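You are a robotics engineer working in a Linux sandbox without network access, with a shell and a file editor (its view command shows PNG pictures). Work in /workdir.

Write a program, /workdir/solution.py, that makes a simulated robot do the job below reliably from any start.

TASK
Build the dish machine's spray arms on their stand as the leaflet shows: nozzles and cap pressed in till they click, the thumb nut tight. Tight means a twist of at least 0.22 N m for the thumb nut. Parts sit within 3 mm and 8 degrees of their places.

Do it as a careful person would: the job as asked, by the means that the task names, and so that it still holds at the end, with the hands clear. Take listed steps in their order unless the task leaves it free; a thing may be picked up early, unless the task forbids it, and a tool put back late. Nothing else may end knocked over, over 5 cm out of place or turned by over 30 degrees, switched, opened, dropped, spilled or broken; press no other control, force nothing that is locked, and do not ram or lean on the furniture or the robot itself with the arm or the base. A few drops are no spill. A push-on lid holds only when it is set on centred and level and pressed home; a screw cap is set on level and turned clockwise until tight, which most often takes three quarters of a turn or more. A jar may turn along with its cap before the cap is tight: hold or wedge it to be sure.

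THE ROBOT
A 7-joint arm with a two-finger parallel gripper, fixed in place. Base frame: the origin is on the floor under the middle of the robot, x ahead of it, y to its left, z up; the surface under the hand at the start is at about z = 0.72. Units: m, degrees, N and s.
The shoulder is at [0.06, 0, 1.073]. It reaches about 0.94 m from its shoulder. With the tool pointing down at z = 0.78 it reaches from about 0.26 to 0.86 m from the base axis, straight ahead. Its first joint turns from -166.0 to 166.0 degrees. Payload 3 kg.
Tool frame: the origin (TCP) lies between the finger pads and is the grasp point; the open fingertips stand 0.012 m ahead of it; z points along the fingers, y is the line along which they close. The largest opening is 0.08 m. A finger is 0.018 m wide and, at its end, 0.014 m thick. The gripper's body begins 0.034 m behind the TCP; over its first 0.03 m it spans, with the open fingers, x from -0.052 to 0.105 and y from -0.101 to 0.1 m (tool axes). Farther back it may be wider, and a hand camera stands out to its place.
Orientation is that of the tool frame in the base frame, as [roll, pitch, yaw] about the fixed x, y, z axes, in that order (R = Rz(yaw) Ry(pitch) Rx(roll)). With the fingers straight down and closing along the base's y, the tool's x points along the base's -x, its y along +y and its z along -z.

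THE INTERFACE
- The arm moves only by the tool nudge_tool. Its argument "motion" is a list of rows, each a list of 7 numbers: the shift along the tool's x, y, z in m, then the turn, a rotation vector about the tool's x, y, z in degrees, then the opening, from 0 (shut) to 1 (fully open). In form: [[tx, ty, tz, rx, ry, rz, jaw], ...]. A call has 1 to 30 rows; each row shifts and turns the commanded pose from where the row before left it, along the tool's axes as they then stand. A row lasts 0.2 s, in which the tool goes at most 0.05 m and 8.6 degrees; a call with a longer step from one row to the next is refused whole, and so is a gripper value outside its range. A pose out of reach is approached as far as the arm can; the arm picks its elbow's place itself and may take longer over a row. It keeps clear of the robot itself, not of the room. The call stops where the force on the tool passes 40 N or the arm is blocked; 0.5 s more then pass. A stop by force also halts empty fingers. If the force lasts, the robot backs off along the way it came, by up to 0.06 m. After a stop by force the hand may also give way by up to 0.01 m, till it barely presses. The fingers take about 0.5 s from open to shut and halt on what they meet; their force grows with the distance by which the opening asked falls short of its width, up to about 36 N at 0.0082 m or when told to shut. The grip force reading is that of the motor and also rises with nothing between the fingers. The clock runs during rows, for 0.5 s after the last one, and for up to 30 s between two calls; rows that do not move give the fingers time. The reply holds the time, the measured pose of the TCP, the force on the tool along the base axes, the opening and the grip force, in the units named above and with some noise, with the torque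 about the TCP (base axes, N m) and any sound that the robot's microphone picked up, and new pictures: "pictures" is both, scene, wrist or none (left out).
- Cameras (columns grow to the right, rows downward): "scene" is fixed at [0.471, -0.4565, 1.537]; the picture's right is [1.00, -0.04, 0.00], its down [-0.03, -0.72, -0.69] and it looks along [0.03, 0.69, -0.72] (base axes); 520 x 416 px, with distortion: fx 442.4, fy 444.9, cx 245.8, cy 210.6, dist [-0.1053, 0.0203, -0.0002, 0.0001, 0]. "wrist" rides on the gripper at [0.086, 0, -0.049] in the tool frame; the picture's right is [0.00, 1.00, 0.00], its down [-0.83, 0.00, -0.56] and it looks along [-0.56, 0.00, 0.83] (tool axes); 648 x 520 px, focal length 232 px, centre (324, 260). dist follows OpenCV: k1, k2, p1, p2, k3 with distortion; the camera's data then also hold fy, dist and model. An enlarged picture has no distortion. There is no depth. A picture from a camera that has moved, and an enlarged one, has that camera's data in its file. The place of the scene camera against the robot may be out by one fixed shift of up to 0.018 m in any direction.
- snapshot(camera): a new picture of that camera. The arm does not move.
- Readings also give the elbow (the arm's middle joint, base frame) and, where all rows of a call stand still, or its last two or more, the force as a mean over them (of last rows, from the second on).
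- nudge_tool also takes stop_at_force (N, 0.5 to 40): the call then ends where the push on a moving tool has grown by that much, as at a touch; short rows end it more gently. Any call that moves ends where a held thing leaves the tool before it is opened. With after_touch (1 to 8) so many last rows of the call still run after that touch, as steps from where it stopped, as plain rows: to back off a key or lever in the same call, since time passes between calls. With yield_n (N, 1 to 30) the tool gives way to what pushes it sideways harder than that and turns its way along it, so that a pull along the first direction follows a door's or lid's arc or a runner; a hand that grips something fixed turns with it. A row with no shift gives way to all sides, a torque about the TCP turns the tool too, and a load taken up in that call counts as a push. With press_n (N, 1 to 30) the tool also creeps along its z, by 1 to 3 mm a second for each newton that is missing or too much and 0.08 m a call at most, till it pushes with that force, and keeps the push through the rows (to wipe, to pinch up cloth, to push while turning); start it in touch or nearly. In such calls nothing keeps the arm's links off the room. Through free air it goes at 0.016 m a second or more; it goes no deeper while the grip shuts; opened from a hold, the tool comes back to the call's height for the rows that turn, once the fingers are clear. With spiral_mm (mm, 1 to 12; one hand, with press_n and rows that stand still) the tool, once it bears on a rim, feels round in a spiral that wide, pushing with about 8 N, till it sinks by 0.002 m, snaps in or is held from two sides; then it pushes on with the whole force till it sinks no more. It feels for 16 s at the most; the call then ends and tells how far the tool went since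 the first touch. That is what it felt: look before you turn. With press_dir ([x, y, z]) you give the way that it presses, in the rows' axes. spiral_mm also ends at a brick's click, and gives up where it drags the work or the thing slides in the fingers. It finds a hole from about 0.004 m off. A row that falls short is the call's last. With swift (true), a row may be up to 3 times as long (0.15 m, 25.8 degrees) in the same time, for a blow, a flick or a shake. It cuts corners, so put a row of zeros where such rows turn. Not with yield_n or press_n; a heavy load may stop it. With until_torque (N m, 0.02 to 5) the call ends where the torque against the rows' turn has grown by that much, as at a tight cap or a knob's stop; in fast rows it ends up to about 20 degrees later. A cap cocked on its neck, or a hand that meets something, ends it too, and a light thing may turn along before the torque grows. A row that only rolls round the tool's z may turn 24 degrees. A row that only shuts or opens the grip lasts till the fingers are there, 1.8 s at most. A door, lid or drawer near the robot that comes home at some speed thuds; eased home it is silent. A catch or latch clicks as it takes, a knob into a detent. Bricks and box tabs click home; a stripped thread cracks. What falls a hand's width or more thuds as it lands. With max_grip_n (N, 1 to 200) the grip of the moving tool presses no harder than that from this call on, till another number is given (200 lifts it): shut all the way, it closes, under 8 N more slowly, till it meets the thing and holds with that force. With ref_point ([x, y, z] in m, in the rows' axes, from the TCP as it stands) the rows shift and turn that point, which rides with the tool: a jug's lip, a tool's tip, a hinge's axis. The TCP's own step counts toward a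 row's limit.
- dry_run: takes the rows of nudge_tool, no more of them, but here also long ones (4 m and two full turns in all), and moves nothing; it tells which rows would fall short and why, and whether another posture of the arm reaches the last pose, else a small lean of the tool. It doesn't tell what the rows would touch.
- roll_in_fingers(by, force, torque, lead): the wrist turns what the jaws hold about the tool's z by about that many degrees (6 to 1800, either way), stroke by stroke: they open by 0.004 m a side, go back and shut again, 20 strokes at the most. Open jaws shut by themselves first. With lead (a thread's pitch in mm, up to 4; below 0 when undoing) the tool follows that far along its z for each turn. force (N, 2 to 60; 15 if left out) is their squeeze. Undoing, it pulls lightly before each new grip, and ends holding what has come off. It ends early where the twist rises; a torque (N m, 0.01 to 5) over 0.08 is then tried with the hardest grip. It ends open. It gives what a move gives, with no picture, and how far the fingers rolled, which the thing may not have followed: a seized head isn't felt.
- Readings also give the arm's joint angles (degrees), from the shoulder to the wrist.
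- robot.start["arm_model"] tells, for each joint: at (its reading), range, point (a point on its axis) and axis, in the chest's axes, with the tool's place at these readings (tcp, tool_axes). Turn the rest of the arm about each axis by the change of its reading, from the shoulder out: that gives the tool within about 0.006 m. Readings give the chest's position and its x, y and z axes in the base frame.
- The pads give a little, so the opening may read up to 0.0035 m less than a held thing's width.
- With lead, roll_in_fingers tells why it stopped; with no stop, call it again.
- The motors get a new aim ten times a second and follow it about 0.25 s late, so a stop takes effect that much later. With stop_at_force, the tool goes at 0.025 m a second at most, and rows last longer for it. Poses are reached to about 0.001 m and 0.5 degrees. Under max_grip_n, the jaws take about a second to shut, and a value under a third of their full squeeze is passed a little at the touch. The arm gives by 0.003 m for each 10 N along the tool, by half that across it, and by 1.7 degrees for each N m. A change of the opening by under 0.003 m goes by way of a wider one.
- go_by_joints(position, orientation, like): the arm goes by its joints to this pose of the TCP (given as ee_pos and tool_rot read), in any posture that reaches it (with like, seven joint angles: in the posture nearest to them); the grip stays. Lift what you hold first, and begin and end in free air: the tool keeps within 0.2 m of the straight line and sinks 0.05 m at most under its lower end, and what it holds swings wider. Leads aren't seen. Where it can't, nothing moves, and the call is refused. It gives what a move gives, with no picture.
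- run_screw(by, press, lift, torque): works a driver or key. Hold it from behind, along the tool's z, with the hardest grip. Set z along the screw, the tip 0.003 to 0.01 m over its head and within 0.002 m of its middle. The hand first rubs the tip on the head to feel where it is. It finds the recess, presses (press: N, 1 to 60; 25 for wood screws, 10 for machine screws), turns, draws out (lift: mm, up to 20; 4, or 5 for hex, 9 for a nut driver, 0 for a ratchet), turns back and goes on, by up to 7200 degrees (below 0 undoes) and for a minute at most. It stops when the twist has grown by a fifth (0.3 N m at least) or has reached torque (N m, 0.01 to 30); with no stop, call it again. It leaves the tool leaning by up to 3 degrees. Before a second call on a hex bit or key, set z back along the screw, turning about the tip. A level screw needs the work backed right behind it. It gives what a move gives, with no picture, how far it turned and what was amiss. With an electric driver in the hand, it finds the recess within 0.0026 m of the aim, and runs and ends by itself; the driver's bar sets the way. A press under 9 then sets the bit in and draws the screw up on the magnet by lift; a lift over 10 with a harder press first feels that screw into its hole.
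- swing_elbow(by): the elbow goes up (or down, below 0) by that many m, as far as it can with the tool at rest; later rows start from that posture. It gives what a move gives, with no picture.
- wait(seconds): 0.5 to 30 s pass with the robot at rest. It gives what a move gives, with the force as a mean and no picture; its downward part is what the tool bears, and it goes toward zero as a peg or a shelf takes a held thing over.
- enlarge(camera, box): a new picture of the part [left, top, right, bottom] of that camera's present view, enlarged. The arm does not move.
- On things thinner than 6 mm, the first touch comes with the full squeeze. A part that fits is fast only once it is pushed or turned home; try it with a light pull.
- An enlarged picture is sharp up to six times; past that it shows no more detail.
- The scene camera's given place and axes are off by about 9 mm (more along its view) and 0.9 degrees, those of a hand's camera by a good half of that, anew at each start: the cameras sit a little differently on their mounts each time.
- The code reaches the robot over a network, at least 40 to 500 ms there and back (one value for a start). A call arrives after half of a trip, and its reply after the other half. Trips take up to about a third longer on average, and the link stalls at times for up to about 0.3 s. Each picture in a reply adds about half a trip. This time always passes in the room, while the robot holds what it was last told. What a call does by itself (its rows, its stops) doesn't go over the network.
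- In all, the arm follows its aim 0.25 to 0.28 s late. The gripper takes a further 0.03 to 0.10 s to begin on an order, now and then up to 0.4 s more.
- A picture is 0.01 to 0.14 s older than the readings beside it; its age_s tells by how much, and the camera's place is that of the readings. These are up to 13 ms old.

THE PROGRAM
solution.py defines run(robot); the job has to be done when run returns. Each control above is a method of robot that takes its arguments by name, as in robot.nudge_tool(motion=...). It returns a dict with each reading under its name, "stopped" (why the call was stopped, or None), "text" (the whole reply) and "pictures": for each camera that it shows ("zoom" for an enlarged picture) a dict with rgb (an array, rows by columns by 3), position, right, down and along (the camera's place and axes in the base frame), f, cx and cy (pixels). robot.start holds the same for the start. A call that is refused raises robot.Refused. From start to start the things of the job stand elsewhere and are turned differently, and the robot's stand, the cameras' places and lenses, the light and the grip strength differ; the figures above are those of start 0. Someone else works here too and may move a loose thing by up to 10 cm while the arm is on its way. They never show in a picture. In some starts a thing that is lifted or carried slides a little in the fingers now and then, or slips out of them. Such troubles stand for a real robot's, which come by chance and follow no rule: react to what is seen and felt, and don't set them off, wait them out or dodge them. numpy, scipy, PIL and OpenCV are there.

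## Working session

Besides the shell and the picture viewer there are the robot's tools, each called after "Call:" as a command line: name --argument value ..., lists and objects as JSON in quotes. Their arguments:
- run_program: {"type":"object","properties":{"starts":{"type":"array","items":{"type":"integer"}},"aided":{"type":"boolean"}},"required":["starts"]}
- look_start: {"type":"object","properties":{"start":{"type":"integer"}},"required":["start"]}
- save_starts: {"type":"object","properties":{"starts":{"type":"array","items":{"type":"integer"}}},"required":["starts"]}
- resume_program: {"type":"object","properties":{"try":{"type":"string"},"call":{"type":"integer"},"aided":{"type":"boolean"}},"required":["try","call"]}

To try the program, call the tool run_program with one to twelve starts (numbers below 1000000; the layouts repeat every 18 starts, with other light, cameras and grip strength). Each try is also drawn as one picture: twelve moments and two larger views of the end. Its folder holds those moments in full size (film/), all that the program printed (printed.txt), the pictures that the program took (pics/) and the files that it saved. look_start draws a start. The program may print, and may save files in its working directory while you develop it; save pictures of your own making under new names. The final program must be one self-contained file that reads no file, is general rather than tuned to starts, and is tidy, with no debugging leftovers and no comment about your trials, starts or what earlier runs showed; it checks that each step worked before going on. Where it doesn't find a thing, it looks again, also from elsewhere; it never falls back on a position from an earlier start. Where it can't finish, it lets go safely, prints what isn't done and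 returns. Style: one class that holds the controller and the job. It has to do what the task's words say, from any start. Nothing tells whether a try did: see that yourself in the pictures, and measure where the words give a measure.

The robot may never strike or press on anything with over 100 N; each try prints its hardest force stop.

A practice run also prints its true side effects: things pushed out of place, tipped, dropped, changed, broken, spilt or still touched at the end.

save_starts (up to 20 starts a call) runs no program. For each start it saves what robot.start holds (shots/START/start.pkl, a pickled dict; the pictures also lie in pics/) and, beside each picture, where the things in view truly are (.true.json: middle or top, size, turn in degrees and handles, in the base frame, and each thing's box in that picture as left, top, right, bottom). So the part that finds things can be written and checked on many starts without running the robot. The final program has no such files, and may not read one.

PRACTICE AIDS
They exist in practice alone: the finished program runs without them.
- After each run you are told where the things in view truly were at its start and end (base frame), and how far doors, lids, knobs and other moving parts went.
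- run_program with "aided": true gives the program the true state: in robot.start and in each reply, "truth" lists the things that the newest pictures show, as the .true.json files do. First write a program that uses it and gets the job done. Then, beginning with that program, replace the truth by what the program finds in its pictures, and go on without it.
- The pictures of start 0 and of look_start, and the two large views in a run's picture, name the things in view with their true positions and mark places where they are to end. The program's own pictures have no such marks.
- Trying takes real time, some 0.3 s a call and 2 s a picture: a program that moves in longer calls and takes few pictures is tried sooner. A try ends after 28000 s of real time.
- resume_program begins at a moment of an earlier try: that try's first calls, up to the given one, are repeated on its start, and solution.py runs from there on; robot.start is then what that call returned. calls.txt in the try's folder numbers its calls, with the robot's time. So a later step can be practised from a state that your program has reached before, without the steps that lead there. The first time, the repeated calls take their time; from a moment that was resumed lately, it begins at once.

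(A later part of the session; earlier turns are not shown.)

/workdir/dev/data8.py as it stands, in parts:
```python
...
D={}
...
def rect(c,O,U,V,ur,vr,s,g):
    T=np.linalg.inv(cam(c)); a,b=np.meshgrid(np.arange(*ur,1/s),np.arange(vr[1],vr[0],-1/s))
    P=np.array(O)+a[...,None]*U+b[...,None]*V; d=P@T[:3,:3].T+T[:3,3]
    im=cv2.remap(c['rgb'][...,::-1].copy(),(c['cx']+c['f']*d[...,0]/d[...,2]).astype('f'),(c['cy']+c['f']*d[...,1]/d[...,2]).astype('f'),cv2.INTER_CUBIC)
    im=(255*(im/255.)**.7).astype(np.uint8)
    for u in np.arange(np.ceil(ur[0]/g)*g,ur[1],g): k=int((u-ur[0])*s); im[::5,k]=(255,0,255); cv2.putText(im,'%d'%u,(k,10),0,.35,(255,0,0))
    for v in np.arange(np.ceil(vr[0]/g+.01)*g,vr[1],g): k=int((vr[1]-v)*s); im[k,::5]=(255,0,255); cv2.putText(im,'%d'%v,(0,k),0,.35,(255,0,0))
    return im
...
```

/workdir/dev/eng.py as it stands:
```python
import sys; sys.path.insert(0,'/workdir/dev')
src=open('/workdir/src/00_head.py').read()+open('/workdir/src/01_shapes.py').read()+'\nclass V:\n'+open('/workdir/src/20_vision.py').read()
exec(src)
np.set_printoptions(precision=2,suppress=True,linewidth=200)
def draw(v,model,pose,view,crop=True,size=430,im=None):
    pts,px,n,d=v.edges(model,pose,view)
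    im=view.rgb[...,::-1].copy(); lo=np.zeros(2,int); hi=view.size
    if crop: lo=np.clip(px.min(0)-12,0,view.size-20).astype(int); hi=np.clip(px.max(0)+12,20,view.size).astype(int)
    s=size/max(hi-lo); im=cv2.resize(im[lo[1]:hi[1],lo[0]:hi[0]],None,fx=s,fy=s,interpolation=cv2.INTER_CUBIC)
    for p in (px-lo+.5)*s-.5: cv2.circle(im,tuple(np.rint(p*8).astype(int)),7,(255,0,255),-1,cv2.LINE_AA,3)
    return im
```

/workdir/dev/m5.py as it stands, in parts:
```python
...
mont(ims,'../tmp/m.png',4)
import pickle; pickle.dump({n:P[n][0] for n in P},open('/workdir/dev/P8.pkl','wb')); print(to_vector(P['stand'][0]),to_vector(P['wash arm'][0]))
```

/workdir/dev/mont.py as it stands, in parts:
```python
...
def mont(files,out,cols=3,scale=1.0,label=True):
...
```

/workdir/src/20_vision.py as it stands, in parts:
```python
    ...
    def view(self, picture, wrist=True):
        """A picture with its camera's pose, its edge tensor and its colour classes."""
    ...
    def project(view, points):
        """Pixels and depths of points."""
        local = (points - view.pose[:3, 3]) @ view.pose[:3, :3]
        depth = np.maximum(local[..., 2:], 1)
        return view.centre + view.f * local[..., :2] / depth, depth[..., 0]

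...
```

```bash
cd /workdir; grep -v -E "^(jump|go) " runs/012_start8/printed.txt | sed 's/stops so far: 1, the hardest at 40 N//' | cut -c1-350
```

```text
IN 311.5 p [458.9   4.6 848.5] F [2.6, -1.0, -1.1] M [-0.01, -0.04, 0.03] w 0.0355 24.3 mean force: [2.81, -1.31, -0.59]  [([0.458, 0.005, 0.841], -119.0, 0)]
turn 313.3 p [458.1   4.2 848. ] F [-0.9, -3.9, 3.8] M [-0.01, -0.07, 0.03] w 0.0355 24.2  [([0.458, 0.005, 0.841], 144.0, 0)]
   q7 97.4 9
back 317.8 p [458.    5.  847.3] F [-0.4, -0.6, 0.8] M [0.0, 0.04, 0.05] w 0.0354 23.6  [([0.458, 0.005, 0.841], 143.0, 0)]
   q7 -142.4 14
turn 320.6 p [458.1   4.8 846.4] F [0.3, 0.7, -0.1] M [0.05, -0.02, -0.01] w 0.0357 24.6  [([0.458, 0.005, 0.84], -96.0, 0)]
   q7 97.0 20
back 325.1 p [457.9   5.  846.1] F [-2.2, -1.5, 0.7] M [-0.05, 0.08, 0.03] w 0.0356 23.6  [([0.458, 0.005, 0.84], -97.0, 0)]
   q7 -141.9 25
turn 328.0 p [457.9   4.6 845.3] F [-1.0, -3.6, 0.1] M [-0.01, 0.02, 0.03] w 0.0356 23.6  [([0.458, 0.005, 0.839], 22.0, 0)]
   q7 97.0 33
back 332.0 p [457.9   4.8 845.4] F [1.1, 0.2, -0.2] M [-0.05, -0.03, 0.06] w 0.0356 24.2  [([0.458, 0.005, 0.839], 22.0, 0)]
   q7 -141.8 38
turn 334.9 p [458.2   5.1 844.1] F [-0.8, -0.3, -0.4] M [0.04, -0.01, 0.02] w 0.0356 23.8  [([0.458, 0.005, 0.838], 142.0, 0)]
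   q7 96.4 46
back 338.9 p [458.4   4.8 843.9] F [0.2, -1.0, 0.5] M [-0.03, 0.0, 0.02] w 0.0356 24.0  [([0.458, 0.005, 0.838], 142.0, 0)]
   q7 -141.4 51
turn 341.8 p [458.2   5.1 842.9] F [1.1, -1.0, 0.1] M [0.0, -0.03, -0.04] w 0.0356 24.3  [([0.458, 0.005, 0.837], -98.0, 0)]
   q7 96.1 59
back 346.3 p [457.9   5.  842.6] F [0.6, 0.9, -0.7] M [-0.04, 0.02, -0.03] w 0.0356 24.0  [([0.458, 0.005, 0.837], -99.0, 0)]
   q7 -141.2 66
turn 349.2 p [458.3   4.5 841.7] F [-1.4, -2.5, 0.6] M [-0.02, -0.06, 0.0] w 0.0356 24.2  [([0.458, 0.005, 0.836], 21.0, 0)]
   q7 96.4 75
back 353.3 p [458.3   4.8 841.7] F [-0.4, 0.1, 0.3] M [-0.03, -0.02, 0.0] w 0.0356 24.4  [([0.458, 0.005, 0.836], 20.0, 0)]
   q7 -141.1 80
turn 356.1 p [458.    4.9 840.7] F [0.2, 0.1, -0.7] M [-0.06, -0.03, -0.04] w 0.0356 23.9  [([0.458, 0.005, 0.835], 140.0, 0)]
   q7 96.3 88
back 360.7 p [457.9   5.  841. ] F [-1.6, -2.1, -0.6] M [0.01, -0.03, -0.02] w 0.0355 24.0  [([0.458, 0.005, 0.835], 140.0, 0)]
   q7 -141.7 94
turn 363.5 p [458.2   4.7 840.1] F [0.5, -0.1, 0.9] M [-0.04, 0.02, 0.02] w 0.0355 23.8  [([0.458, 0.005, 0.834], -101.0, 0)]
   q7 96.3 104
back 368.1 p [458.3   4.8 840.1] F [-0.7, 0.2, -0.3] M [-0.04, 0.04, -0.01] w 0.0355 24.2  [([0.458, 0.005, 0.834], -101.0, 0)]
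   q7 -141.8 110
turn 370.9 p [458.1   4.9 839.1] F [0.0, -0.3, 0.3] M [0.03, -0.02, 0.05] w 0.0355 24.2  [([0.458, 0.005, 0.833], 19.0, 0)]
   q7 96.1 119
back 374.9 p [458.3   4.6 839.1] F [-0.3, 0.2, 0.6] M [0.02, -0.08, 0.01] w 0.0355 24.4  [([0.458, 0.005, 0.833], 19.0, 0)]
   q7 -141.0 125
turn 377.5 p [458.1   5.  838.2] F [-0.1, -0.9, -0.3] M [0.12, -0.05, 0.02] w 0.0352 23.7  stopped in row 8: the torque grew by the amount asked; the commanded pose is now the measured one [([0.458, 0.005, 0.832], -156.0, 0)]
   q7 26.6 133
still 378.7 p [458.1   5.  838.2] F [-0.2, 0.4, -0.6] M [0.05, -0.03, -0.01] w 0.035 24.2 mean force: [0.35, -0.73, -0.08]  [([0.458, 0.005, 0.832], -156.0, 0)]
   q7 26.6 137
still 380.0 p [458.1   5.  838.2] F [0.9, -0.4, -0.7] M [0.1, -0.03, 0.04] w 0.035 24.3 mean force: [0.26, -0.31, 0.14]  [([0.458, 0.005, 0.832], -156.0, 0)]
   q7 26.5 141
still 381.2 p [458.    5.  838.2] F [0.3, -0.6, 0.6] M [0.02, -0.08, 0.07] w 0.035 24.2 mean force: [0.42, -0.72, -0.11]  [([0.458, 0.005, 0.832], -156.0, 0)]
   q7 26.4 146
back 384.9 p [458.3   5.1 838.2] F [1.0, -0.3, 0.2] M [0.02, 0.04, 0.05] w 0.035 23.9  [([0.458, 0.005, 0.832], -156.0, 0)]
   q7 -61.8 155
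slow 386.6 p [458.3   5.  838.1] F [-0.3, -0.1, 0.0] M [-0.03, -0.04, -0.02] w 0.0348 23.8  stopped in row 3: the torque grew by the amount asked; the commanded pose is now the measured one [([0.458, 0.005, 0.832], -161.0, 0)]
   q7 -57.7 161
still 387.9 p [458.3   5.  838.1] F [-1.6, 0.5, 0.2] M [0.04, 0.03, 0.02] w 0.0348 23.9 mean force: [-0.15, -0.58, 0.14]  [([0.458, 0.005, 0.832], -161.0, 0)]
   q7 -57.8 166
still 389.1 p [458.3   5.  838.1] F [0.5, -1.4, -0.2] M [0.01, 0.01, 0.1] w 0.0348 24.0 mean force: [-0.1, -0.29, 0.13]  [([0.458, 0.005, 0.832], -161.0, 0)]
   q7 -57.8 170
still 390.4 p [458.3   5.  838.1] F [0.1, -1.0, -0.4] M [0.05, -0.02, 0.02] w 0.0348 23.8 mean force: [-0.28, -0.53, 0.06]  [([0.458, 0.005, 0.832], -161.0, 0)]
   q7 -57.8 175
step 391.8 p [458.3   5.  838.1] F [1.0, -1.2, 0.4] M [-0.05, -0.03, 0.14] w 0.0348 23.1 mean force: [-0.21, -0.14, 0.13]  [([0.458, 0.005, 0.832], -164.0, 0)]
   q7 -54.8 179
step 393.2 p [458.3   5.  838.1] F [-0.1, 0.5, -0.2] M [-0.06, 0.04, 0.14] w 0.0348 24.1 mean force: [0.07, -0.12, -0.18]  [([0.458, 0.005, 0.832], -167.0, 0)]
   q7 -52.0 183
step 394.7 p [458.3   5.  838.1] F [0.6, 0.2, -0.3] M [0.04, 0.0, 0.2] w 0.0348 23.9 mean force: [0.28, -0.28, -0.22]  [([0.458, 0.005, 0.832], -170.0, 0)]
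   q7 -49.2 188
step 396.1 p [458.3   5.  838.1] F [-0.8, 0.5, -0.1] M [-0.04, 0.0, 0.21] w 0.0348 23.4 mean force: [0.25, -0.68, -0.05]  [([0.458, 0.005, 0.832], -173.0, 0)]
   q7 -46.1 192
step 397.6 p [458.3   5.  838.1] F [0.6, -0.7, 0.8] M [0.12, 0.04, 0.24] w 0.0348 23.2 mean force: [-0.36, -0.61, 0.07]  [([0.458, 0.005, 0.832], -175.0, 0)]
   q7 -43.2 196
step 399.0 p [458.3   5.  838.1] F [-0.4, 0.0, -0.1] M [-0.11, 0.01, 0.21] w 0.0348 23.4 mean force: [-0.03, -0.3, 0.21]  [([0.458, 0.005, 0.832], -178.0, 0)]
   q7 -40.4 199
step 400.5 p [458.3   5.  838.1] F [0.5, 0.7, 0.1] M [-0.09, 0.0, 0.23] w 0.0348 23.8 mean force: [0.03, -0.12, 0.05]  [([0.458, 0.005, 0.832], 179.0, 0)]
   q7 -37.4 204
step 401.9 p [458.3   5.  838.1] F [0.5, -0.6, 0.1] M [-0.03, 0.01, 0.33] w 0.0348 23.4 mean force: [0.21, -0.16, -0.09]  [([0.458, 0.005, 0.832], 176.0, 0)]
   q7 -34.5 208
step 403.4 p [458.4   5.1 838.1] F [-0.1, -1.1, -0.6] M [0.05, 0.01, 0.37] w 0.0352 24.2 mean force: [0.44, -0.21, -0.17]  [([0.458, 0.005, 0.832], 174.0, 0)]
   q7 -31.6 214
step 404.8 p [458.4   5.1 838.1] F [-0.3, -0.7, -1.0] M [0.0, 0.06, 0.28] w 0.0352 23.7 mean force: [-0.02, -0.56, -0.18]  [([0.458, 0.005, 0.832], 173.0, 0)]
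   q7 -28.4 219
step 406.2 p [458.5   5.1 838.1] F [0.1, -1.0, 0.0] M [0.17, 0.06, 0.2] w 0.0358 23.8 mean force: [0.52, -0.31, 0.18]  [([0.458, 0.005, 0.832], 173.0, 0)]
   q7 -25.4 224
step 407.7 p [458.6   5.1 838.3] F [0.8, -0.7, 1.0] M [0.14, 0.03, 0.26] w 0.0358 23.7 mean force: [0.34, -0.39, 0.52]  [([0.458, 0.005, 0.832], 173.0, 0)]
   q7 -22.9 230
step 409.1 p [458.6   5.1 838.3] F [0.7, 0.5, -0.8] M [-0.02, 0.01, 0.21] w 0.0358 24.5 mean force: [0.34, -0.43, 0.17]  [([0.458, 0.005, 0.832], 172.0, 0)]
   q7 -20.2 235
step 410.6 p [458.7   5.1 838.3] F [0.5, -0.6, 0.5] M [0.13, 0.05, 0.21] w 0.0358 24.1 mean force: [0.51, -0.14, 0.09]  [([0.458, 0.005, 0.832], 172.0, 0)]
   q7 -17.3 241
open 411.8 p [458.6   5.1 838.2] F [0.0, 0.7, -0.3] M [0.0, 0.02, 0.03] w 0.0476 0.0 mean force: [0.33, 0.0, -0.23]  [([0.458, 0.005, 0.832], 172.0, 0)]
   q7 -16.5 244
ROLL 435.0 p [457.8   5.3 838.2] F [-0.5, 0.6, 0.4] M [0.01, -0.03, -0.01] w 0.0545 0.0 mean force: [-0.04, -0.09, 0.05]  fingers rolled: 69.0 strokes: 4 stopped: the twist at the wrist rose to the torque asked for [([0.458, 0.005, 0.832], 169.0, 0)]
time_s: 435.0
ee_pos: [0.4578, 0.0053, 0.8382]
tool_rot: [180.0, 0.3, 122.3]
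ft_force: [-0.5, 0.6, 0.4]
mean force: [-0.04, -0.09, 0.05]
wrist_torque: [0.01, -0.03, -0.01]
width: 0.0545
grasp_force: 0.0
joint angles: [5.5, 4.5, -4.5, 156.7, 0.2, 18.7, 58.5]
elbow: [0.1684, 0.0023, 1.3802]
chest position: [-0.0, -0.0, 1.073]
chest axes: [[1.0, 0.0, 0.0], [0.0, 1.0, 0.0], [0.0, 0.0, 1.0]]

fingers rolled: 69.0
strokes: 4
stopped: the twist at the wrist rose to the torque asked for
                                                                                                                                                                                                                                                                                                                                                              
```

```bash
cd /workdir && cat dev/mont.py dev/cal.py dev/data8.py; ls shots/0 shots/0/pics; python3 dev/mont.py 4 0.9 $(for i in 0 1 2 3 4 5 6 7 9 12 14 15; do ls shots/$i/pics/*scene.png; done); python3 - <<'EOF'
import pickle
for i in range(18):
    s=pickle.load(open(f'/workdir/shots/{i}/start.pkl','rb')); print(i,s['ee_pos'],s['tool_rot'],s['chest position'],s['joint angles'],[round(x,2) for x in s['pictures']['scene']['position']])
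print(s['arm_model'])
EOF
```

```text
import cv2,numpy as np,sys
def mont(files,out,cols=3,scale=1.0,label=True):
    ims=[cv2.imread(f) if isinstance(f,str) else f for f in files]
    h=max(i.shape[0] for i in ims); w=max(i.shape[1] for i in ims)
    rows=(len(ims)+cols-1)//cols
    can=np.zeros((rows*h,cols*w,3),np.uint8)
    for k,i in enumerate(ims):
        can[k//cols*h:k//cols*h+i.shape[0],k%cols*w:k%cols*w+i.shape[1]]=i
        if label and isinstance(files[k],str): cv2.putText(can,files[k].split('/')[-1][:-4],(k%cols*w+5,k//cols*h+int(18/scale)),0,.6/scale,(0,255,255),max(1,int(1.5/scale)))
    if scale!=1: can=cv2.resize(can,None,fx=scale,fy=scale,interpolation=cv2.INTER_AREA)
    cv2.imwrite(out,can)
if __name__=='__main__':
    mont(sys.argv[3:],'/workdir/tmp/m.png',int(sys.argv[1]),float(sys.argv[2]))
import pickle,numpy as np,cv2
from scipy.optimize import least_squares
from scipy.spatial.transform import Rotation as Rot
np.set_printoptions(precision=3,suppress=True,linewidth=160)
L=pickle.load(open('runs/005_start8/log.pkl','rb'))[6:]
obs=[];pts=[]
for k,(p,R,c) in enumerate(L):
    Rc=np.array([c['right'],c['down'],c['along']]).T
    print(R.T@(c['position']-p)*1000,Rot.from_matrix(R.T@Rc).as_euler('xyz',degrees=True),c['f'],c['cx'],c['cy'])
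    hsv=cv2.cvtColor(c['rgb'],cv2.COLOR_RGB2HSV)
    m=((hsv[...,0]>20)&(hsv[...,0]<38)&(hsv[...,1]>80)&(hsv[...,2]>200)).astype(np.uint8)
    cs,h=cv2.findContours(m,cv2.RETR_CCOMP,cv2.CHAIN_APPROX_NONE)
    for cc,hh in zip(cs,h[0]):
        if hh[3]>=0 and len(cc)>20:
            (u,v),_,_=cv2.fitEllipse(cc)
            d=Rc@[(u-c['cx'])/c['f'],(v-c['cy'])/c['f'],1]; P=c['position']+d*(0.735-c['position'][2])/d[2]
            j=[i for i,q in enumerate(pts) if np.linalg.norm(q-P)<.022]
            if not j: pts.append(P); j=[len(pts)-1]
            obs.append((k,j[0],u,v))
print(len(pts),len(obs))
def res(x,ff):
    out=[]
    for k,j,u,v in obs:
        c=L[k][2]; Rc=np.array([c['right'],c['down'],c['along']]).T
        d=(Rc@Rot.from_rotvec(x[3:6]).as_matrix()).T@(x[10+3*j:13+3*j]-c['position']-Rc@x[:3])
        xy=d[:2]/d[2]; xy=xy*(1+ff*x[6]+ff*x[7]*(xy@xy))
        out+=[c['cx']+ff*x[8]+c['f']*xy[0]-u,c['cy']+ff*x[9]+c['f']*xy[1]-v]
    return np.array(out)
for ff in (0,1):
    s=least_squares(res,np.r_[np.zeros(10),np.ravel(pts)],args=(ff,))
    print(s.x[:3]*1000,np.degrees(s.x[3:6]),s.x[6:10],s.fun.std())
    print(s.x[10:].reshape(-1,3).T*1000)
    r=s.fun.reshape(-1,2); print(np.array([r[[o[0]==k for o in obs]].mean(0) for k in range(len(L))]).T)
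import pickle,numpy as np,cv2
from scipy.spatial.transform import Rotation as Rot
FIX=np.eye(4); FIX[:3,3]=[-6.0,-2.65,7.8]; FIX[:3,:3]=Rot.from_rotvec([0.16,0.04,0.37],degrees=True).as_matrix()
def cam(c,fix=FIX):
    T=np.eye(4); T[:3,:3]=np.array([c['right'],c['down'],c['along']]).T; T[:3,3]=np.array(c['position'])*1000; return T@fix
D={}
t,L=pickle.load(open('/workdir/runs/006_start8/log.pkl','rb'))
for a,l in list(zip(t,L))[:12]: D.setdefault(a,[]).append(l[-1])
t,L=pickle.load(open('/workdir/runs/007_start8/log.pkl','rb'))
for a,l in zip(t,L): D.setdefault(a,[]).append(l[-1])
D['rack']=[l[-1] for l in pickle.load(open('/workdir/runs/005_start8/log.pkl','rb'))[6:]]
def rect(c,O,U,V,ur,vr,s,g):
    T=np.linalg.inv(cam(c)); a,b=np.meshgrid(np.arange(*ur,1/s),np.arange(vr[1],vr[0],-1/s))
    P=np.array(O)+a[...,None]*U+b[...,None]*V; d=P@T[:3,:3].T+T[:3,3]
    im=cv2.remap(c['rgb'][...,::-1].copy(),(c['cx']+c['f']*d[...,0]/d[...,2]).astype('f'),(c['cy']+c['f']*d[...,1]/d[...,2]).astype('f'),cv2.INTER_CUBIC)
    im=(255*(im/255.)**.7).astype(np.uint8)
    for u in np.arange(np.ceil(ur[0]/g)*g,ur[1],g): k=int((u-ur[0])*s); im[::5,k]=(255,0,255); cv2.putText(im,'%d'%u,(k,10),0,.35,(255,0,0))
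    for v in np.arange(np.ceil(vr[0]/g+.01)*g,vr[1],g): k=int((vr[1]-v)*s); im[k,::5]=(255,0,255); cv2.putText(im,'%d'%v,(0,k),0,.35,(255,0,0))
    return im
def side(c,O,ur,vr,s,g):
    d=cam(c)[:3,3]-O; U=np.array([-d[1],d[0],0]); return rect(c,O,U/np.linalg.norm(U),[0,0,1],ur,vr,s,g)
shots/0:
pics
start.pkl

shots/0/pics:
000_scene.json
000_scene.png
000_scene.true.json
000_wrist.json
000_wrist.png
000_wrist.true.json
0 [0.1178, 0.3841, 1.0606] [-180.0, 0.0, 180.0] [-0.0001, -0.0, 1.073] [78.0, -27.5, 3.3, 147.9, 1.8, 59.5, 80.0] [np.float64(0.47), np.float64(-0.46), np.float64(1.54)]
1 [0.5241, 0.1912, 1.0716] [180.0, 0.0, -180.0] [0.0003, 0.0, 1.073] [22.2, -7.7, 0.2, 127.4, 0.0, 60.3, 22.4] [np.float64(0.35), np.float64(-0.41), np.float64(1.57)]
2 [0.0342, 0.4474, 1.0943] [-180.0, 0.0, 180.0] [0.0001, 0.0002, 1.0729] [58.2, -21.7, 32.1, 134.4, 12.6, 64.7, 83.1] [np.float64(0.39), np.float64(-0.57), np.float64(1.42)]
3 [0.3719, 0.1482, 1.071] [-180.0, 0.0, 180.0] [-0.0001, -0.0001, 1.0729] [25.0, -36.8, 0.4, 153.3, 0.3, 63.5, 25.2] [np.float64(0.31), np.float64(0.17), np.float64(1.9)]
4 [0.3791, 0.1936, 1.1251] [180.0, 0.0, 180.0] [0.0001, 0.0001, 1.0729] [30.8, -33.3, 0.4, 142.8, 0.2, 70.5, 31.1] [np.float64(0.42), np.float64(-0.5), np.float64(1.42)]
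5 [0.3891, 0.1312, 1.0555] [-180.0, 0.0, 180.0] [-0.0001, 0.0001, 1.0731] [26.6, -34.1, -4.7, 153.7, -3.0, 60.4, 24.2] [np.float64(0.72), np.float64(-0.2), np.float64(1.65)]
6 [0.4108, -0.2039, 1.1058] [180.0, 0.0, -180.0] [-0.0, 0.0002, 1.073] [-19.0, -26.9, -10.0, 140.3, -4.9, 66.3, -25.9] [np.float64(-0.36), np.float64(-0.56), np.float64(1.57)]
7 [0.449, 0.2235, 1.1032] [-180.0, 0.0, 180.0] [-0.0, 0.0, 1.073] [29.4, -18.5, 0.4, 133.7, 0.1, 64.8, 29.7] [np.float64(0.33), np.float64(-0.48), np.float64(1.51)]
8 [0.3923, -0.1243, 1.1145] [-180.0, 0.0, -180.0] [-0.0, -0.0, 1.073] [-19.3, -36.6, -1.1, 146.7, -0.7, 69.9, -19.9] [np.float64(0.12), np.float64(-0.83), np.float64(1.29)]
9 [0.1445, 0.4568, 1.0417] [-180.0, 0.0, 180.0] [-0.0, -0.0, 1.0729] [79.1, -12.2, 0.4, 136.8, 0.1, 55.3, 79.4] [np.float64(0.5), np.float64(-0.46), np.float64(1.53)]
10 [0.42, 0.157, 1.1117] [180.0, 0.0, -180.0] [-0.0, 0.0, 1.0731] [21.9, -29.1, 1.4, 141.6, 0.8, 67.5, 22.9] [np.float64(-0.13), np.float64(-0.91), np.float64(1.77)]
11 [0.2984, 0.4688, 1.0595] [-180.0, 0.0, 180.0] [-0.0002, 0.0001, 1.073] [62.8, -2.9, 0.2, 123.8, 0.0, 59.1, 63.0] [np.float64(0.34), np.float64(0.13), np.float64(1.87)]
12 [0.42, 0.1597, 1.1173] [180.0, 0.0, -180.0] [-0.0003, -0.0, 1.0729] [22.3, -29.1, 1.4, 140.7, 0.8, 68.4, 23.3] [np.float64(0.22), np.float64(-0.77), np.float64(1.64)]
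13 [0.4302, 0.0504, 1.1295] [180.0, 0.0, 180.0] [0.0002, 0.0002, 1.073] [5.5, -33.3, 1.9, 142.1, 1.1, 71.2, 6.7] [np.float64(0.05), np.float64(-0.69), np.float64(1.62)]
14 [0.4395, 0.2066, 1.0868] [180.0, 0.0, 180.0] [0.0001, 0.0, 1.0731] [28.1, -20.7, 0.4, 138.2, 0.2, 62.5, 28.4] [np.float64(0.77), np.float64(-0.31), np.float64(1.47)]
15 [0.0688, 0.3717, 1.0347] [-180.0, 0.0, -180.0] [0.0001, 0.0001, 1.0729] [72.4, -29.9, 15.9, 152.9, 9.4, 56.4, 81.1] [np.float64(0.58), np.float64(-0.42), np.float64(1.47)]
16 [0.2277, 0.4241, 1.0941] [180.0, 0.0, 180.0] [0.0, -0.0001, 1.0729] [68.1, -16.8, 0.3, 133.4, 0.1, 63.4, 68.3] [np.float64(0.4), np.float64(-0.46), np.float64(1.4)]
17 [0.3553, 0.2806, 1.1247] [-180.0, 0.0, 180.0] [-0.0001, 0.0001, 1.0731] [42.4, -26.8, 1.0, 137.8, 0.5, 69.0, 43.1] [np.float64(0.09), np.float64(-0.94), np.float64(1.74)]
{'at': [42.41, -26.77, 0.98, 137.77, 0.47, 69.01, 43.1], 'range': [[-164.0, 164.0], [-99.0, 99.0], [-164.0, 164.0], [6.0, 174.0], [-164.0, 164.0], [-33.0, 179.0], [-209.0, 119.0]], 'point': [[0.06, 0.0, 0.0], [0.06, 0.0, 0.0], [-0.0451, -0.096, 0.2821], [0.0083, -0.0453, 0.3193], [0.2911, 0.2205, 0.2587], [0.2911, 0.2205, 0.2587], [0.3554, 0.2806, 0.1517]], 'axis': [[0.0, 0.0, 1.0], [-0.6745, 0.7383, 0.0], [-0.3325, -0.3038, 0.8928], [-0.6857, 0.7279, -0.0077], [0.6814, 0.6381, -0.3584], [-0.6835, 0.7299, 0.0], [-0.0001, -0.0001, -1.0]], 'slides': [False, False, False, False, False, False, False], 'tcp': [0.3553, 0.2806, 0.0517], 'tool_axes': [[-1.0, -0.0003, 0.0001], [-0.0003, 1.0, -0.0001], [-0.0001, -0.0001, -1.0]]}
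```

View /workdir/tmp/m.png

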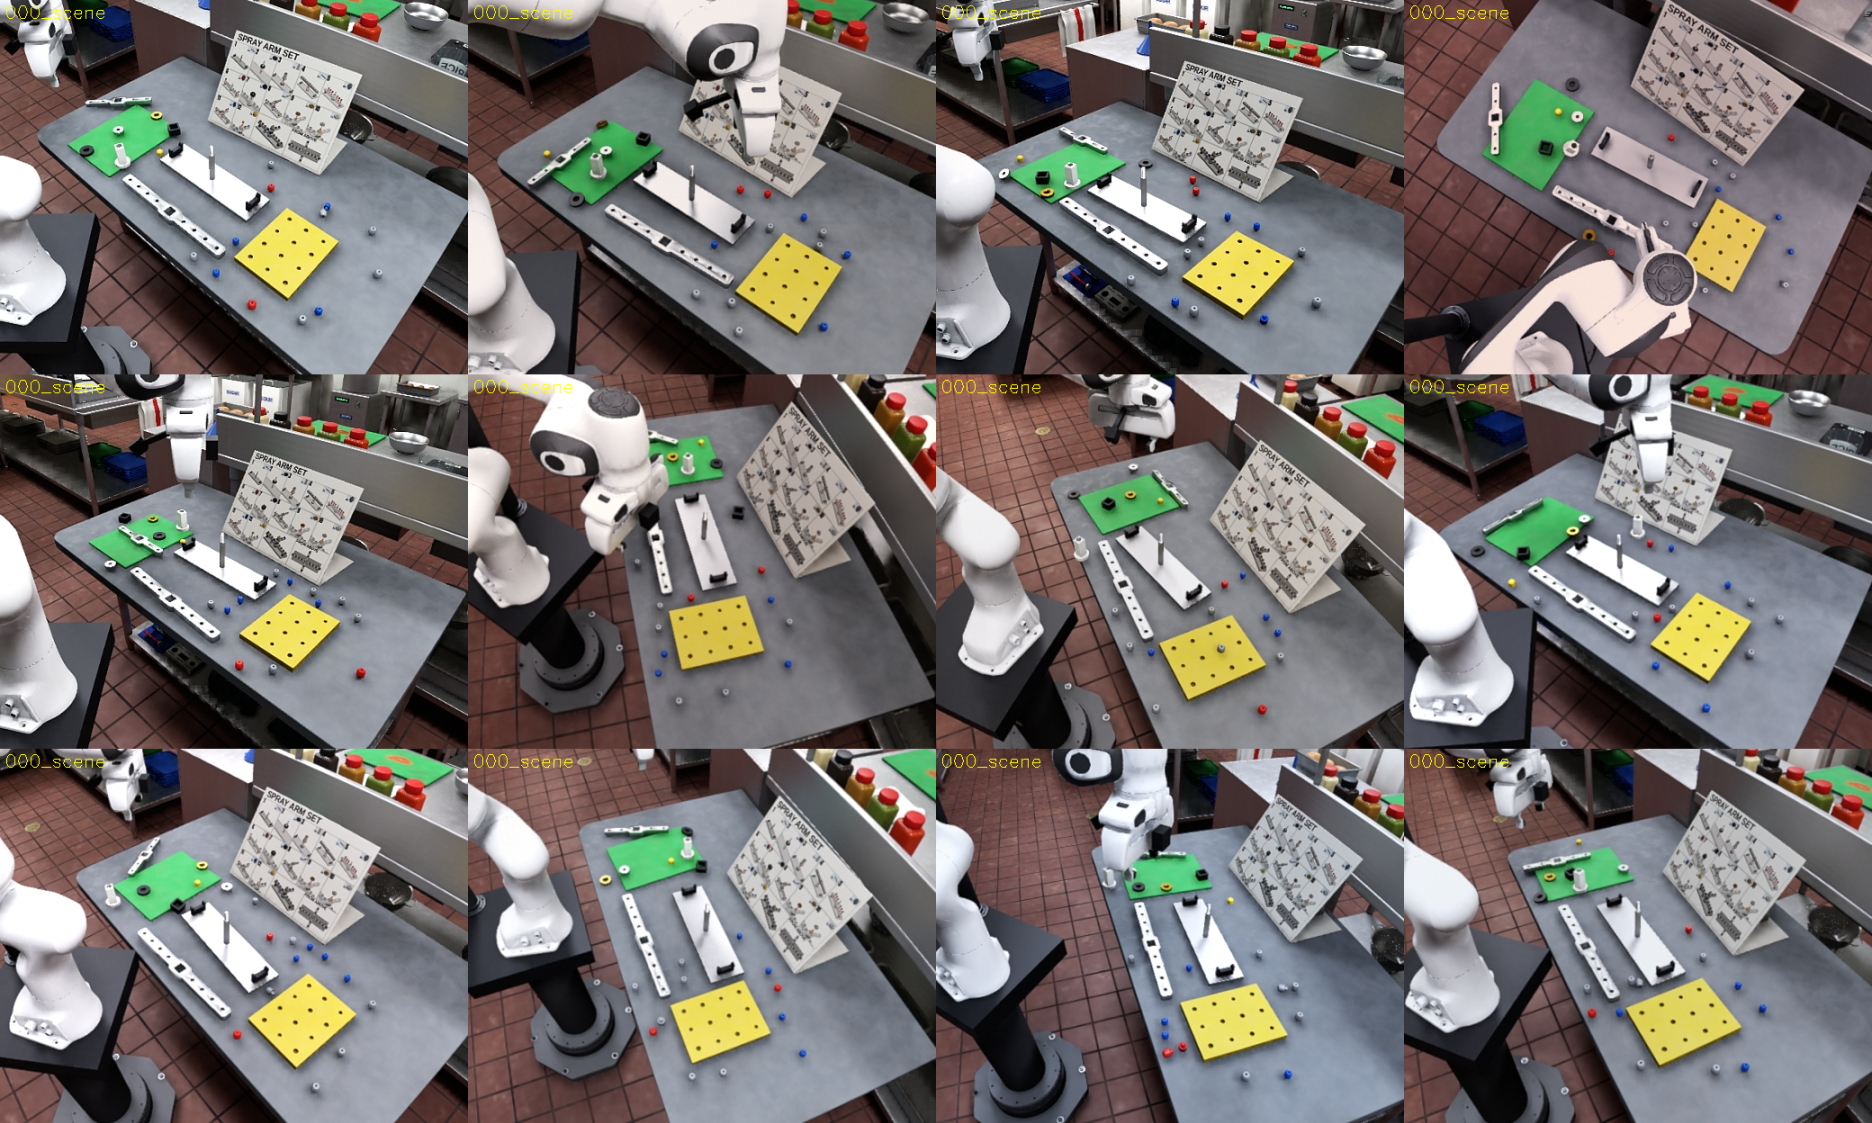

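```bash
cd /workdir && cat > dev/t1.py <<'EOF'
exec(open('/workdir/dev/eng.py').read())
import pickle
from mont import mont
from data8 import *
v=V(); v.camera_fix=np.eye(4)
ims=[]
for i in (5,6,12,3):
    s=pickle.load(open(f'/workdir/shots/{i}/start.pkl','rb')); w=v.view(s['pictures']['scene'],False)
    a,b=np.meshgrid(np.arange(-100,400),np.arange(250,-250,-1)); P=np.dstack([a,b,a*0+740.])
    px=v.project(w,P)[0].astype('f'); im=cv2.remap(w.rgb[...,::-1].copy(),px,None,cv2.INTER_CUBIC); im=(255*(im/255.)**.6).astype(np.uint8)
    for k in range(0,500,50): im[::4,k]=(255,0,255); im[k,::4]=(255,0,255); cv2.putText(im,str(k-100),(k,10),0,.35,(0,255,255)); cv2.putText(im,str(250-k),(0,k),0,.35,(0,255,255))
    ims.append(im)
P8=pickle.load(open('/workdir/dev/P8.pkl','rb')); R=P8['rack']
for c in D['rack'][:2]: ims.append(rect(c,[R[0,3],R[1,3],735.7],R[:3,0],R[:3,1],(-120,120),(-100,100),2.1,26))
mont(ims,'/workdir/tmp/m.png',3)
EOF
python3 dev/t1.py; cat dev/m5.py | head -70
```

```text
exec(open('m3.py').read().split("F={")[0])
def arm(hh,n): return lambda L,w,sq,b,bx,by,*h: shape([solid(rectangle(L,w,8),[0,hh]),solid([(bx+8,w),(bx,by),(-bx,by),(-bx-8,w),(-bx-8,-w),(-bx,-by),(bx,-by),(bx+8,-w)],[0,hh]),solid(rectangle(sq,sq),[0,hh],hollow=True)]+[solid(circle(b),[0,hh],shift(x*s),True) for x in h for s in (1,-1)],3.5)
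F={'corner nozzle':(noz('red'),[4.9,1.5,2,9,9.5,19,3.2,2.4]),'wash nozzle':(noz('plain'),[4.9,1.5,2,9,9.5,19,3.2,2.4]),'rinse nozzle':(noz('blue'),[3.9,1.5,2,9,8,19,3,2.4]),
'hub':(lambda a,b,c,d,e,f: shape([solid(circle(a),[0,b]),solid(rectangle(c,c),[b,d,(69,-e)]),solid(circle(f),[0,69],hollow=True)],1.5),[23,10,12,67,2,8.3]),
'thumb nut':(lambda a,b,c: shape([solid(circle(a,12),[b,16],turn('z',15)),solid(circle(c),[0,16],hollow=True)],1.5),[18,5,5.4]),
'cap':(lambda a,b,c,d: shape([solid(circle(a),[0,b,(d,-c)])],.8,'yellow'),[9.5,13,3.5,17]),
'spacer':(lambda a,b,c: shape([solid(rectangle(a,a,b),[0,24]),solid(rectangle(c,c),[0,24],hollow=True)],1.5),[18,3.6,12.7]),
'thrust ring':(lambda a:shape(washer(a),2.2),[22]),'collar':(lambda a:shape(washer(a),2.2,'yellow'),[19]),
'rack':(lambda a,b,c,d,p: shape([solid(rectangle(a,b),[c,13])]+[solid(circle(d),[0,13],shift(x*p/53,y*p/53),True) for x,y,_ in RACK_HOLES],6,'yellow'),[105,79,-2,5.7,52]),
'wash arm':(arm(20,4),[188,15,12.4,5,22,22,52,91,130,169]),'rinse arm':(arm(16,2),[118,11,12.4,4.5,22,22,55,100]),
'mat':(lambda a,b: shape([solid(rectangle(a,b),[0,8])],6,'green'),[143,110]),
'leaflet':(lambda a,b,c: shape([solid(rectangle(a,1),[0,b],shift(0,0,8)@turn('x',-c))],8),[210,297,30]),
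'stand':(stand,[170,50,12,100,103,131,150,6,24,32,43,16])}
init={n:T for n,_,T in I}; P={}
for name,(f,x) in F.items():
    T=init[name]
    if name in('hub','thumb nut','spacer','collar'): T=R[name][0]
    if name=='leaflet': T=shift(0,0,-8)@init[name]
    if name=='rack': T=shift(0,0,2)@T
    if name=='mat': T=init[name]
    P[name]=[T,np.array(x,float)]
fix=FIX.copy(); fs=0.
allv=[w for n in F for w in R[n][1]]
for w in allv: w.f0=w.f
def setcam(c):
    for w in allv: w.pose=w.given@fix@to_pose(c[:6]); w.f=w.f0*(1+(fs+c[6])/100)
for reach in (2,1.5,1.5,1,1,1,1,.7,.7,.7,.5,.5,.5,.4,.4):
    N=7+sum(6+len(x) for T,x in P.values()); H=np.eye(N)*2.; g=np.zeros(N); o=7
    for name,(T,x) in P.items():
        f=F[name][0]; m=f(*x); ms=[f(*(x+1e-4*e)) for e in np.eye(len(x))]
        for w in R[name][1]:
            setcam(np.zeros(7)); M=v.match(m,T,w,reach)
            if M is None: continue
            loc=apply(inv(T),M.points); idx=norm(loc[:,None]-m.points,axis=2).argmin(1); J=np.zeros((len(idx),N))
            J[:,o:o+6]=np.c_[M.slope,np.radians(np.cross(M.points-T[:3,3],M.slope))]
            for i,mm in enumerate(ms):
                if len(mm.points)==len(m.points): J[:,o+6+i]=np.clip(((mm.points[idx]-m.points[idx])@T[:3,:3].T*M.slope).sum(1)/1e-4,-5,5)
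            sl=M.slope@w.pose[:3,:3]; pc=apply(inv(w.pose),M.points)
            J[:,:6]=-np.c_[sl,np.radians(np.cross(pc,sl))]; J[:,6]=(sl[:,:2]*pc[:,:2]).sum(1)/100
            wt=M.worth/(1+(M.gap/(.4*M.span))**2)/(.1+2/M.scale**2); H+=J.T*wt@J; g+=J.T*wt@M.gap
        o+=6+len(x)
    d=np.linalg.solve(H,g)*1.3; fix=fix@to_pose(d[:6]); fs+=d[6]; o=7
    for name,(T,x) in P.items():
        P[name]=[shift(*T[:3,3])@to_pose(d[o:o+6])@shift(*-T[:3,3])@T,x+d[o+6:o+6+len(x)]]; o+=6+len(x)
print('cam',to_vector(fix),fs); setcam(np.zeros(7))
for name,(T,x) in P.items(): print(name,x,T[:3,3],np.array([v.score(F[name][0](*x),T,[w]) for w in R[name][1]]))

ims=[draw(v,F[n][0](*P[n][1]),P[n][0],R[n][1][k],size=380) for n,k in (('stand',2),('stand',3),('stand',5),('wash nozzle',0))]
mont(ims,'../tmp/m.png',4)
import pickle; pickle.dump({n:P[n][0] for n in P},open('/workdir/dev/P8.pkl','wb')); print(to_vector(P['stand'][0]),to_vector(P['wash arm'][0]))
```

View /workdir/tmp/m.png

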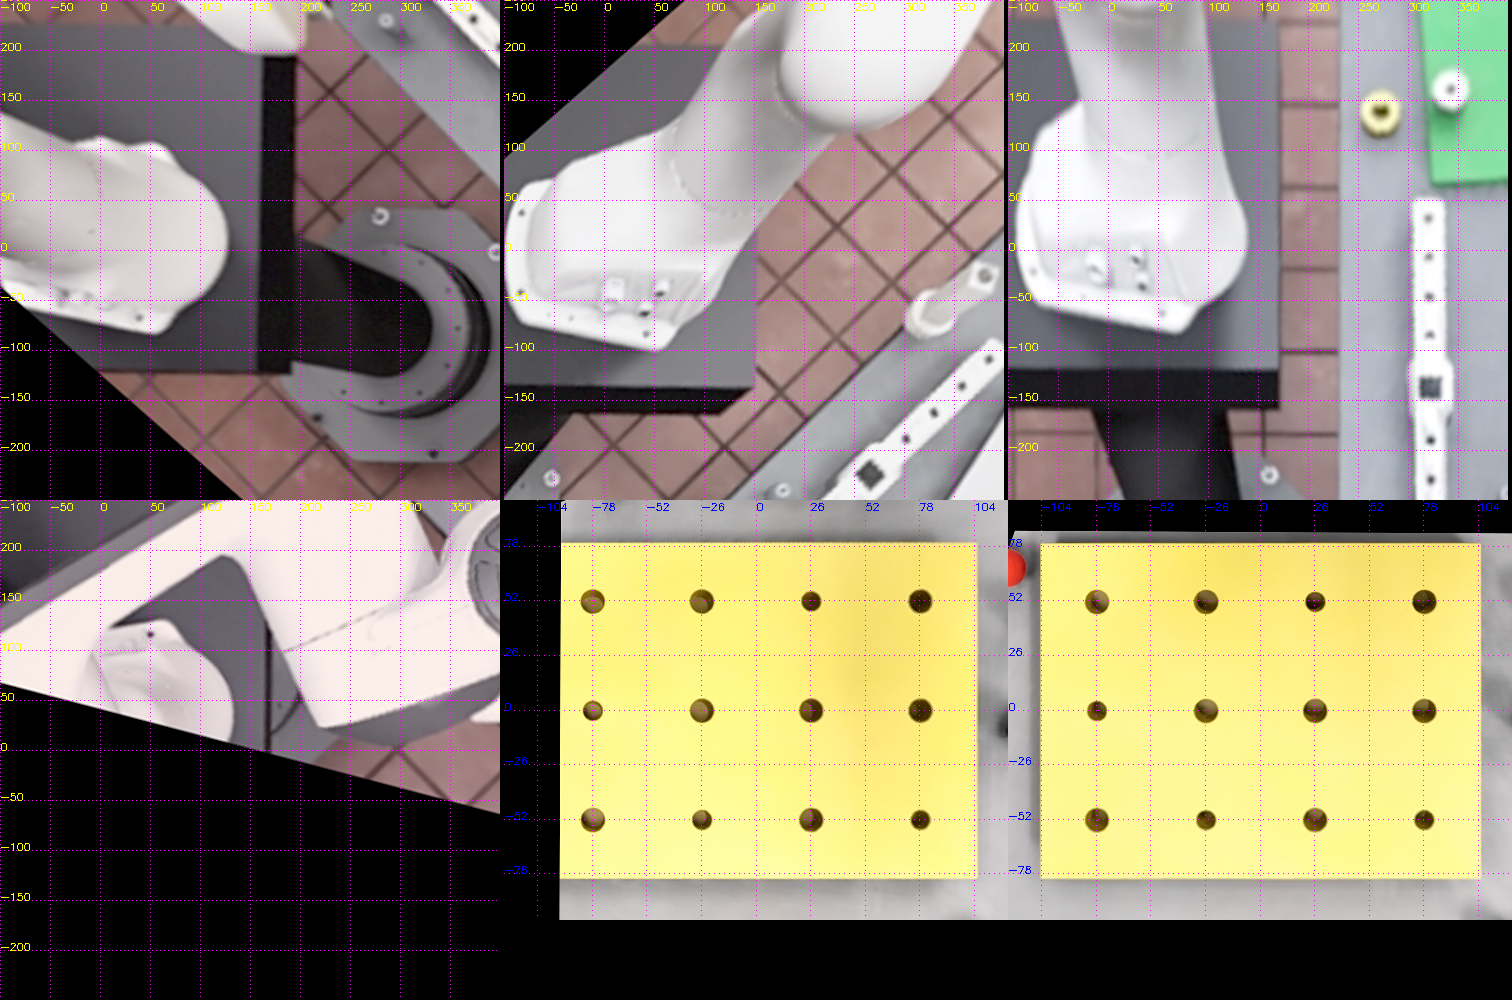

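```bash
cd /workdir && python3 - <<'EOF'
import json,glob,collections
S=collections.defaultdict(set)
for f in glob.glob('shots/*/pics/*.true.json'):
    d=json.load(open(f))
    for t in (d if isinstance(d,list) else d['things']): S[t['name']].add(tuple(t['size']))
for k,v in S.items(): print(k,sorted(v)[:6],len(v))
print(t)
EOF
sed -n 1,12p dev/m3.py | cut -c1-420; python3 - <<'EOF'
import pickle
s=pickle.load(open('/workdir/shots/0/start.pkl','rb')); print(s.keys()); print({k:v for k,v in s['pictures']['wrist'].items() if k!='rgb'})
EOF
```

```text
spindle stand [(0.34, 0.1, 0.131)] 1
thrust ring [(0.044, 0.044, 0.01)] 1
square hub [(0.046, 0.046, 0.069)] 1
long wash arm [(0.376, 0.044, 0.02)] 1
square spacer [(0.036, 0.036, 0.024)] 1
short rinse arm [(0.236, 0.044, 0.016)] 1
bronze collar [(0.038, 0.038, 0.01)] 1
thumb nut [(0.036, 0.036, 0.016)] 1
spindle cap [(0.019, 0.019, 0.017)] 1
wash nozzle [(0.019, 0.019, 0.024)] 1
corner nozzle [(0.019, 0.019, 0.024)] 1
{'name': 'corner nozzle', 'centre': [0.587, 0.38, 0.732], 'size': [0.019, 0.019, 0.024], 'yaw': 127.0, 'tilt': 0, 'foot_top_z': [0.72, 0.744], 'box': [299, 206, 307, 216]}
from m2 import *
def noz(col): return lambda a,b,c,d,e,f,g,h: shape([solid(circle(a),[(0,-b),c,d]),solid(circle(e),[d,f,(24,-g)]),solid(circle(h),[23.9,24],hollow=True)],.8,col)
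def stand(L,W,h,a,b,c,x,t,w,s,top,gap):
    horn = [(gap, s), (w, s), (w, top), (w-4, top), (gap, top-5.5)]; across = turn("z", 90) @ turn("x", 90)
    cr=[q for X in (-x,x) for q in [solid(rectangle(t, w), [h, s], shift(X))] + [solid(horn, [-t, t], shift(X) @ turn("z", A) @ across) for A in (0, 180)]]
    return shape([solid(rectangle(L, W), [0, h]), solid(circle(8), [h, a, (b, -2.4)]),solid(circle(4.9), [b, c-2.5, (c, -0.9)]),*cr],3.5)
F={'corner nozzle':(noz('red'),[4.8,1.9,2.3,8,9.5,18,3.2,2.4]),'wash nozzle':(noz('plain'),[4.8,1.9,2.3,8,9.5,18,3.2,2.4]),'rinse nozzle':(noz('blue'),[3.8,1.5,2.3,8,8,18,3,2.4]),
'hub':(lambda a,b,c,d,e,f: shape([solid(circle(a),[0,b]),solid(rectangle(c,c),[b,d,(69,-e)]),solid(circle(f),[0,69],hollow=True)],1.5),[23,10,12,67,1.3,8.3]),
'thumb nut':(lambda a,b,c: shape([solid(circle(a,12),[b,16],turn('z',15)),solid(circle(c),[0,16],hollow=True)],1.5),[18,3,5]),
'cap':(lambda a,b,c,d: shape([solid(circle(a),[0,b,(d,-c)])],.8,'yellow'),[9.5,13,3.5,17]),
'spacer':(lambda a,b,c,d: shape([solid(rectangle(a,a,b),[0,24]),solid(rectangle(c,c),[(0,d),d,24-d,(24,d)],hollow=True)],1.5),[18,3,12.4,.8]),
'rack':(lambda a,b,c,d: shape([solid(rectangle(a,b),[c,13])]+[solid(circle(d),[0,13],shift(x,y),True) for x,y,_ in RACK_HOLES],6,'yellow'),[107,80,0,5.8]),
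dict_keys(['stopped', 'text', 'time_s', 'ee_pos', 'tool_rot', 'ft_force', 'wrist_torque', 'width', 'grasp_force', 'joint angles', 'elbow', 'chest position', 'chest axes', 'pictures', 'arm_model'])
{'position': array([0.0312, 0.3844, 1.1097]), 'right': array([-0.    ,  1.    , -0.0015]), 'down': array([0.8272, 0.0009, 0.5619]), 'along': array([ 0.5619, -0.0013, -0.8272]), 'f': 232.1, 'cx': 324.0, 'cy': 260.0, 'age_s': 0.023}
```

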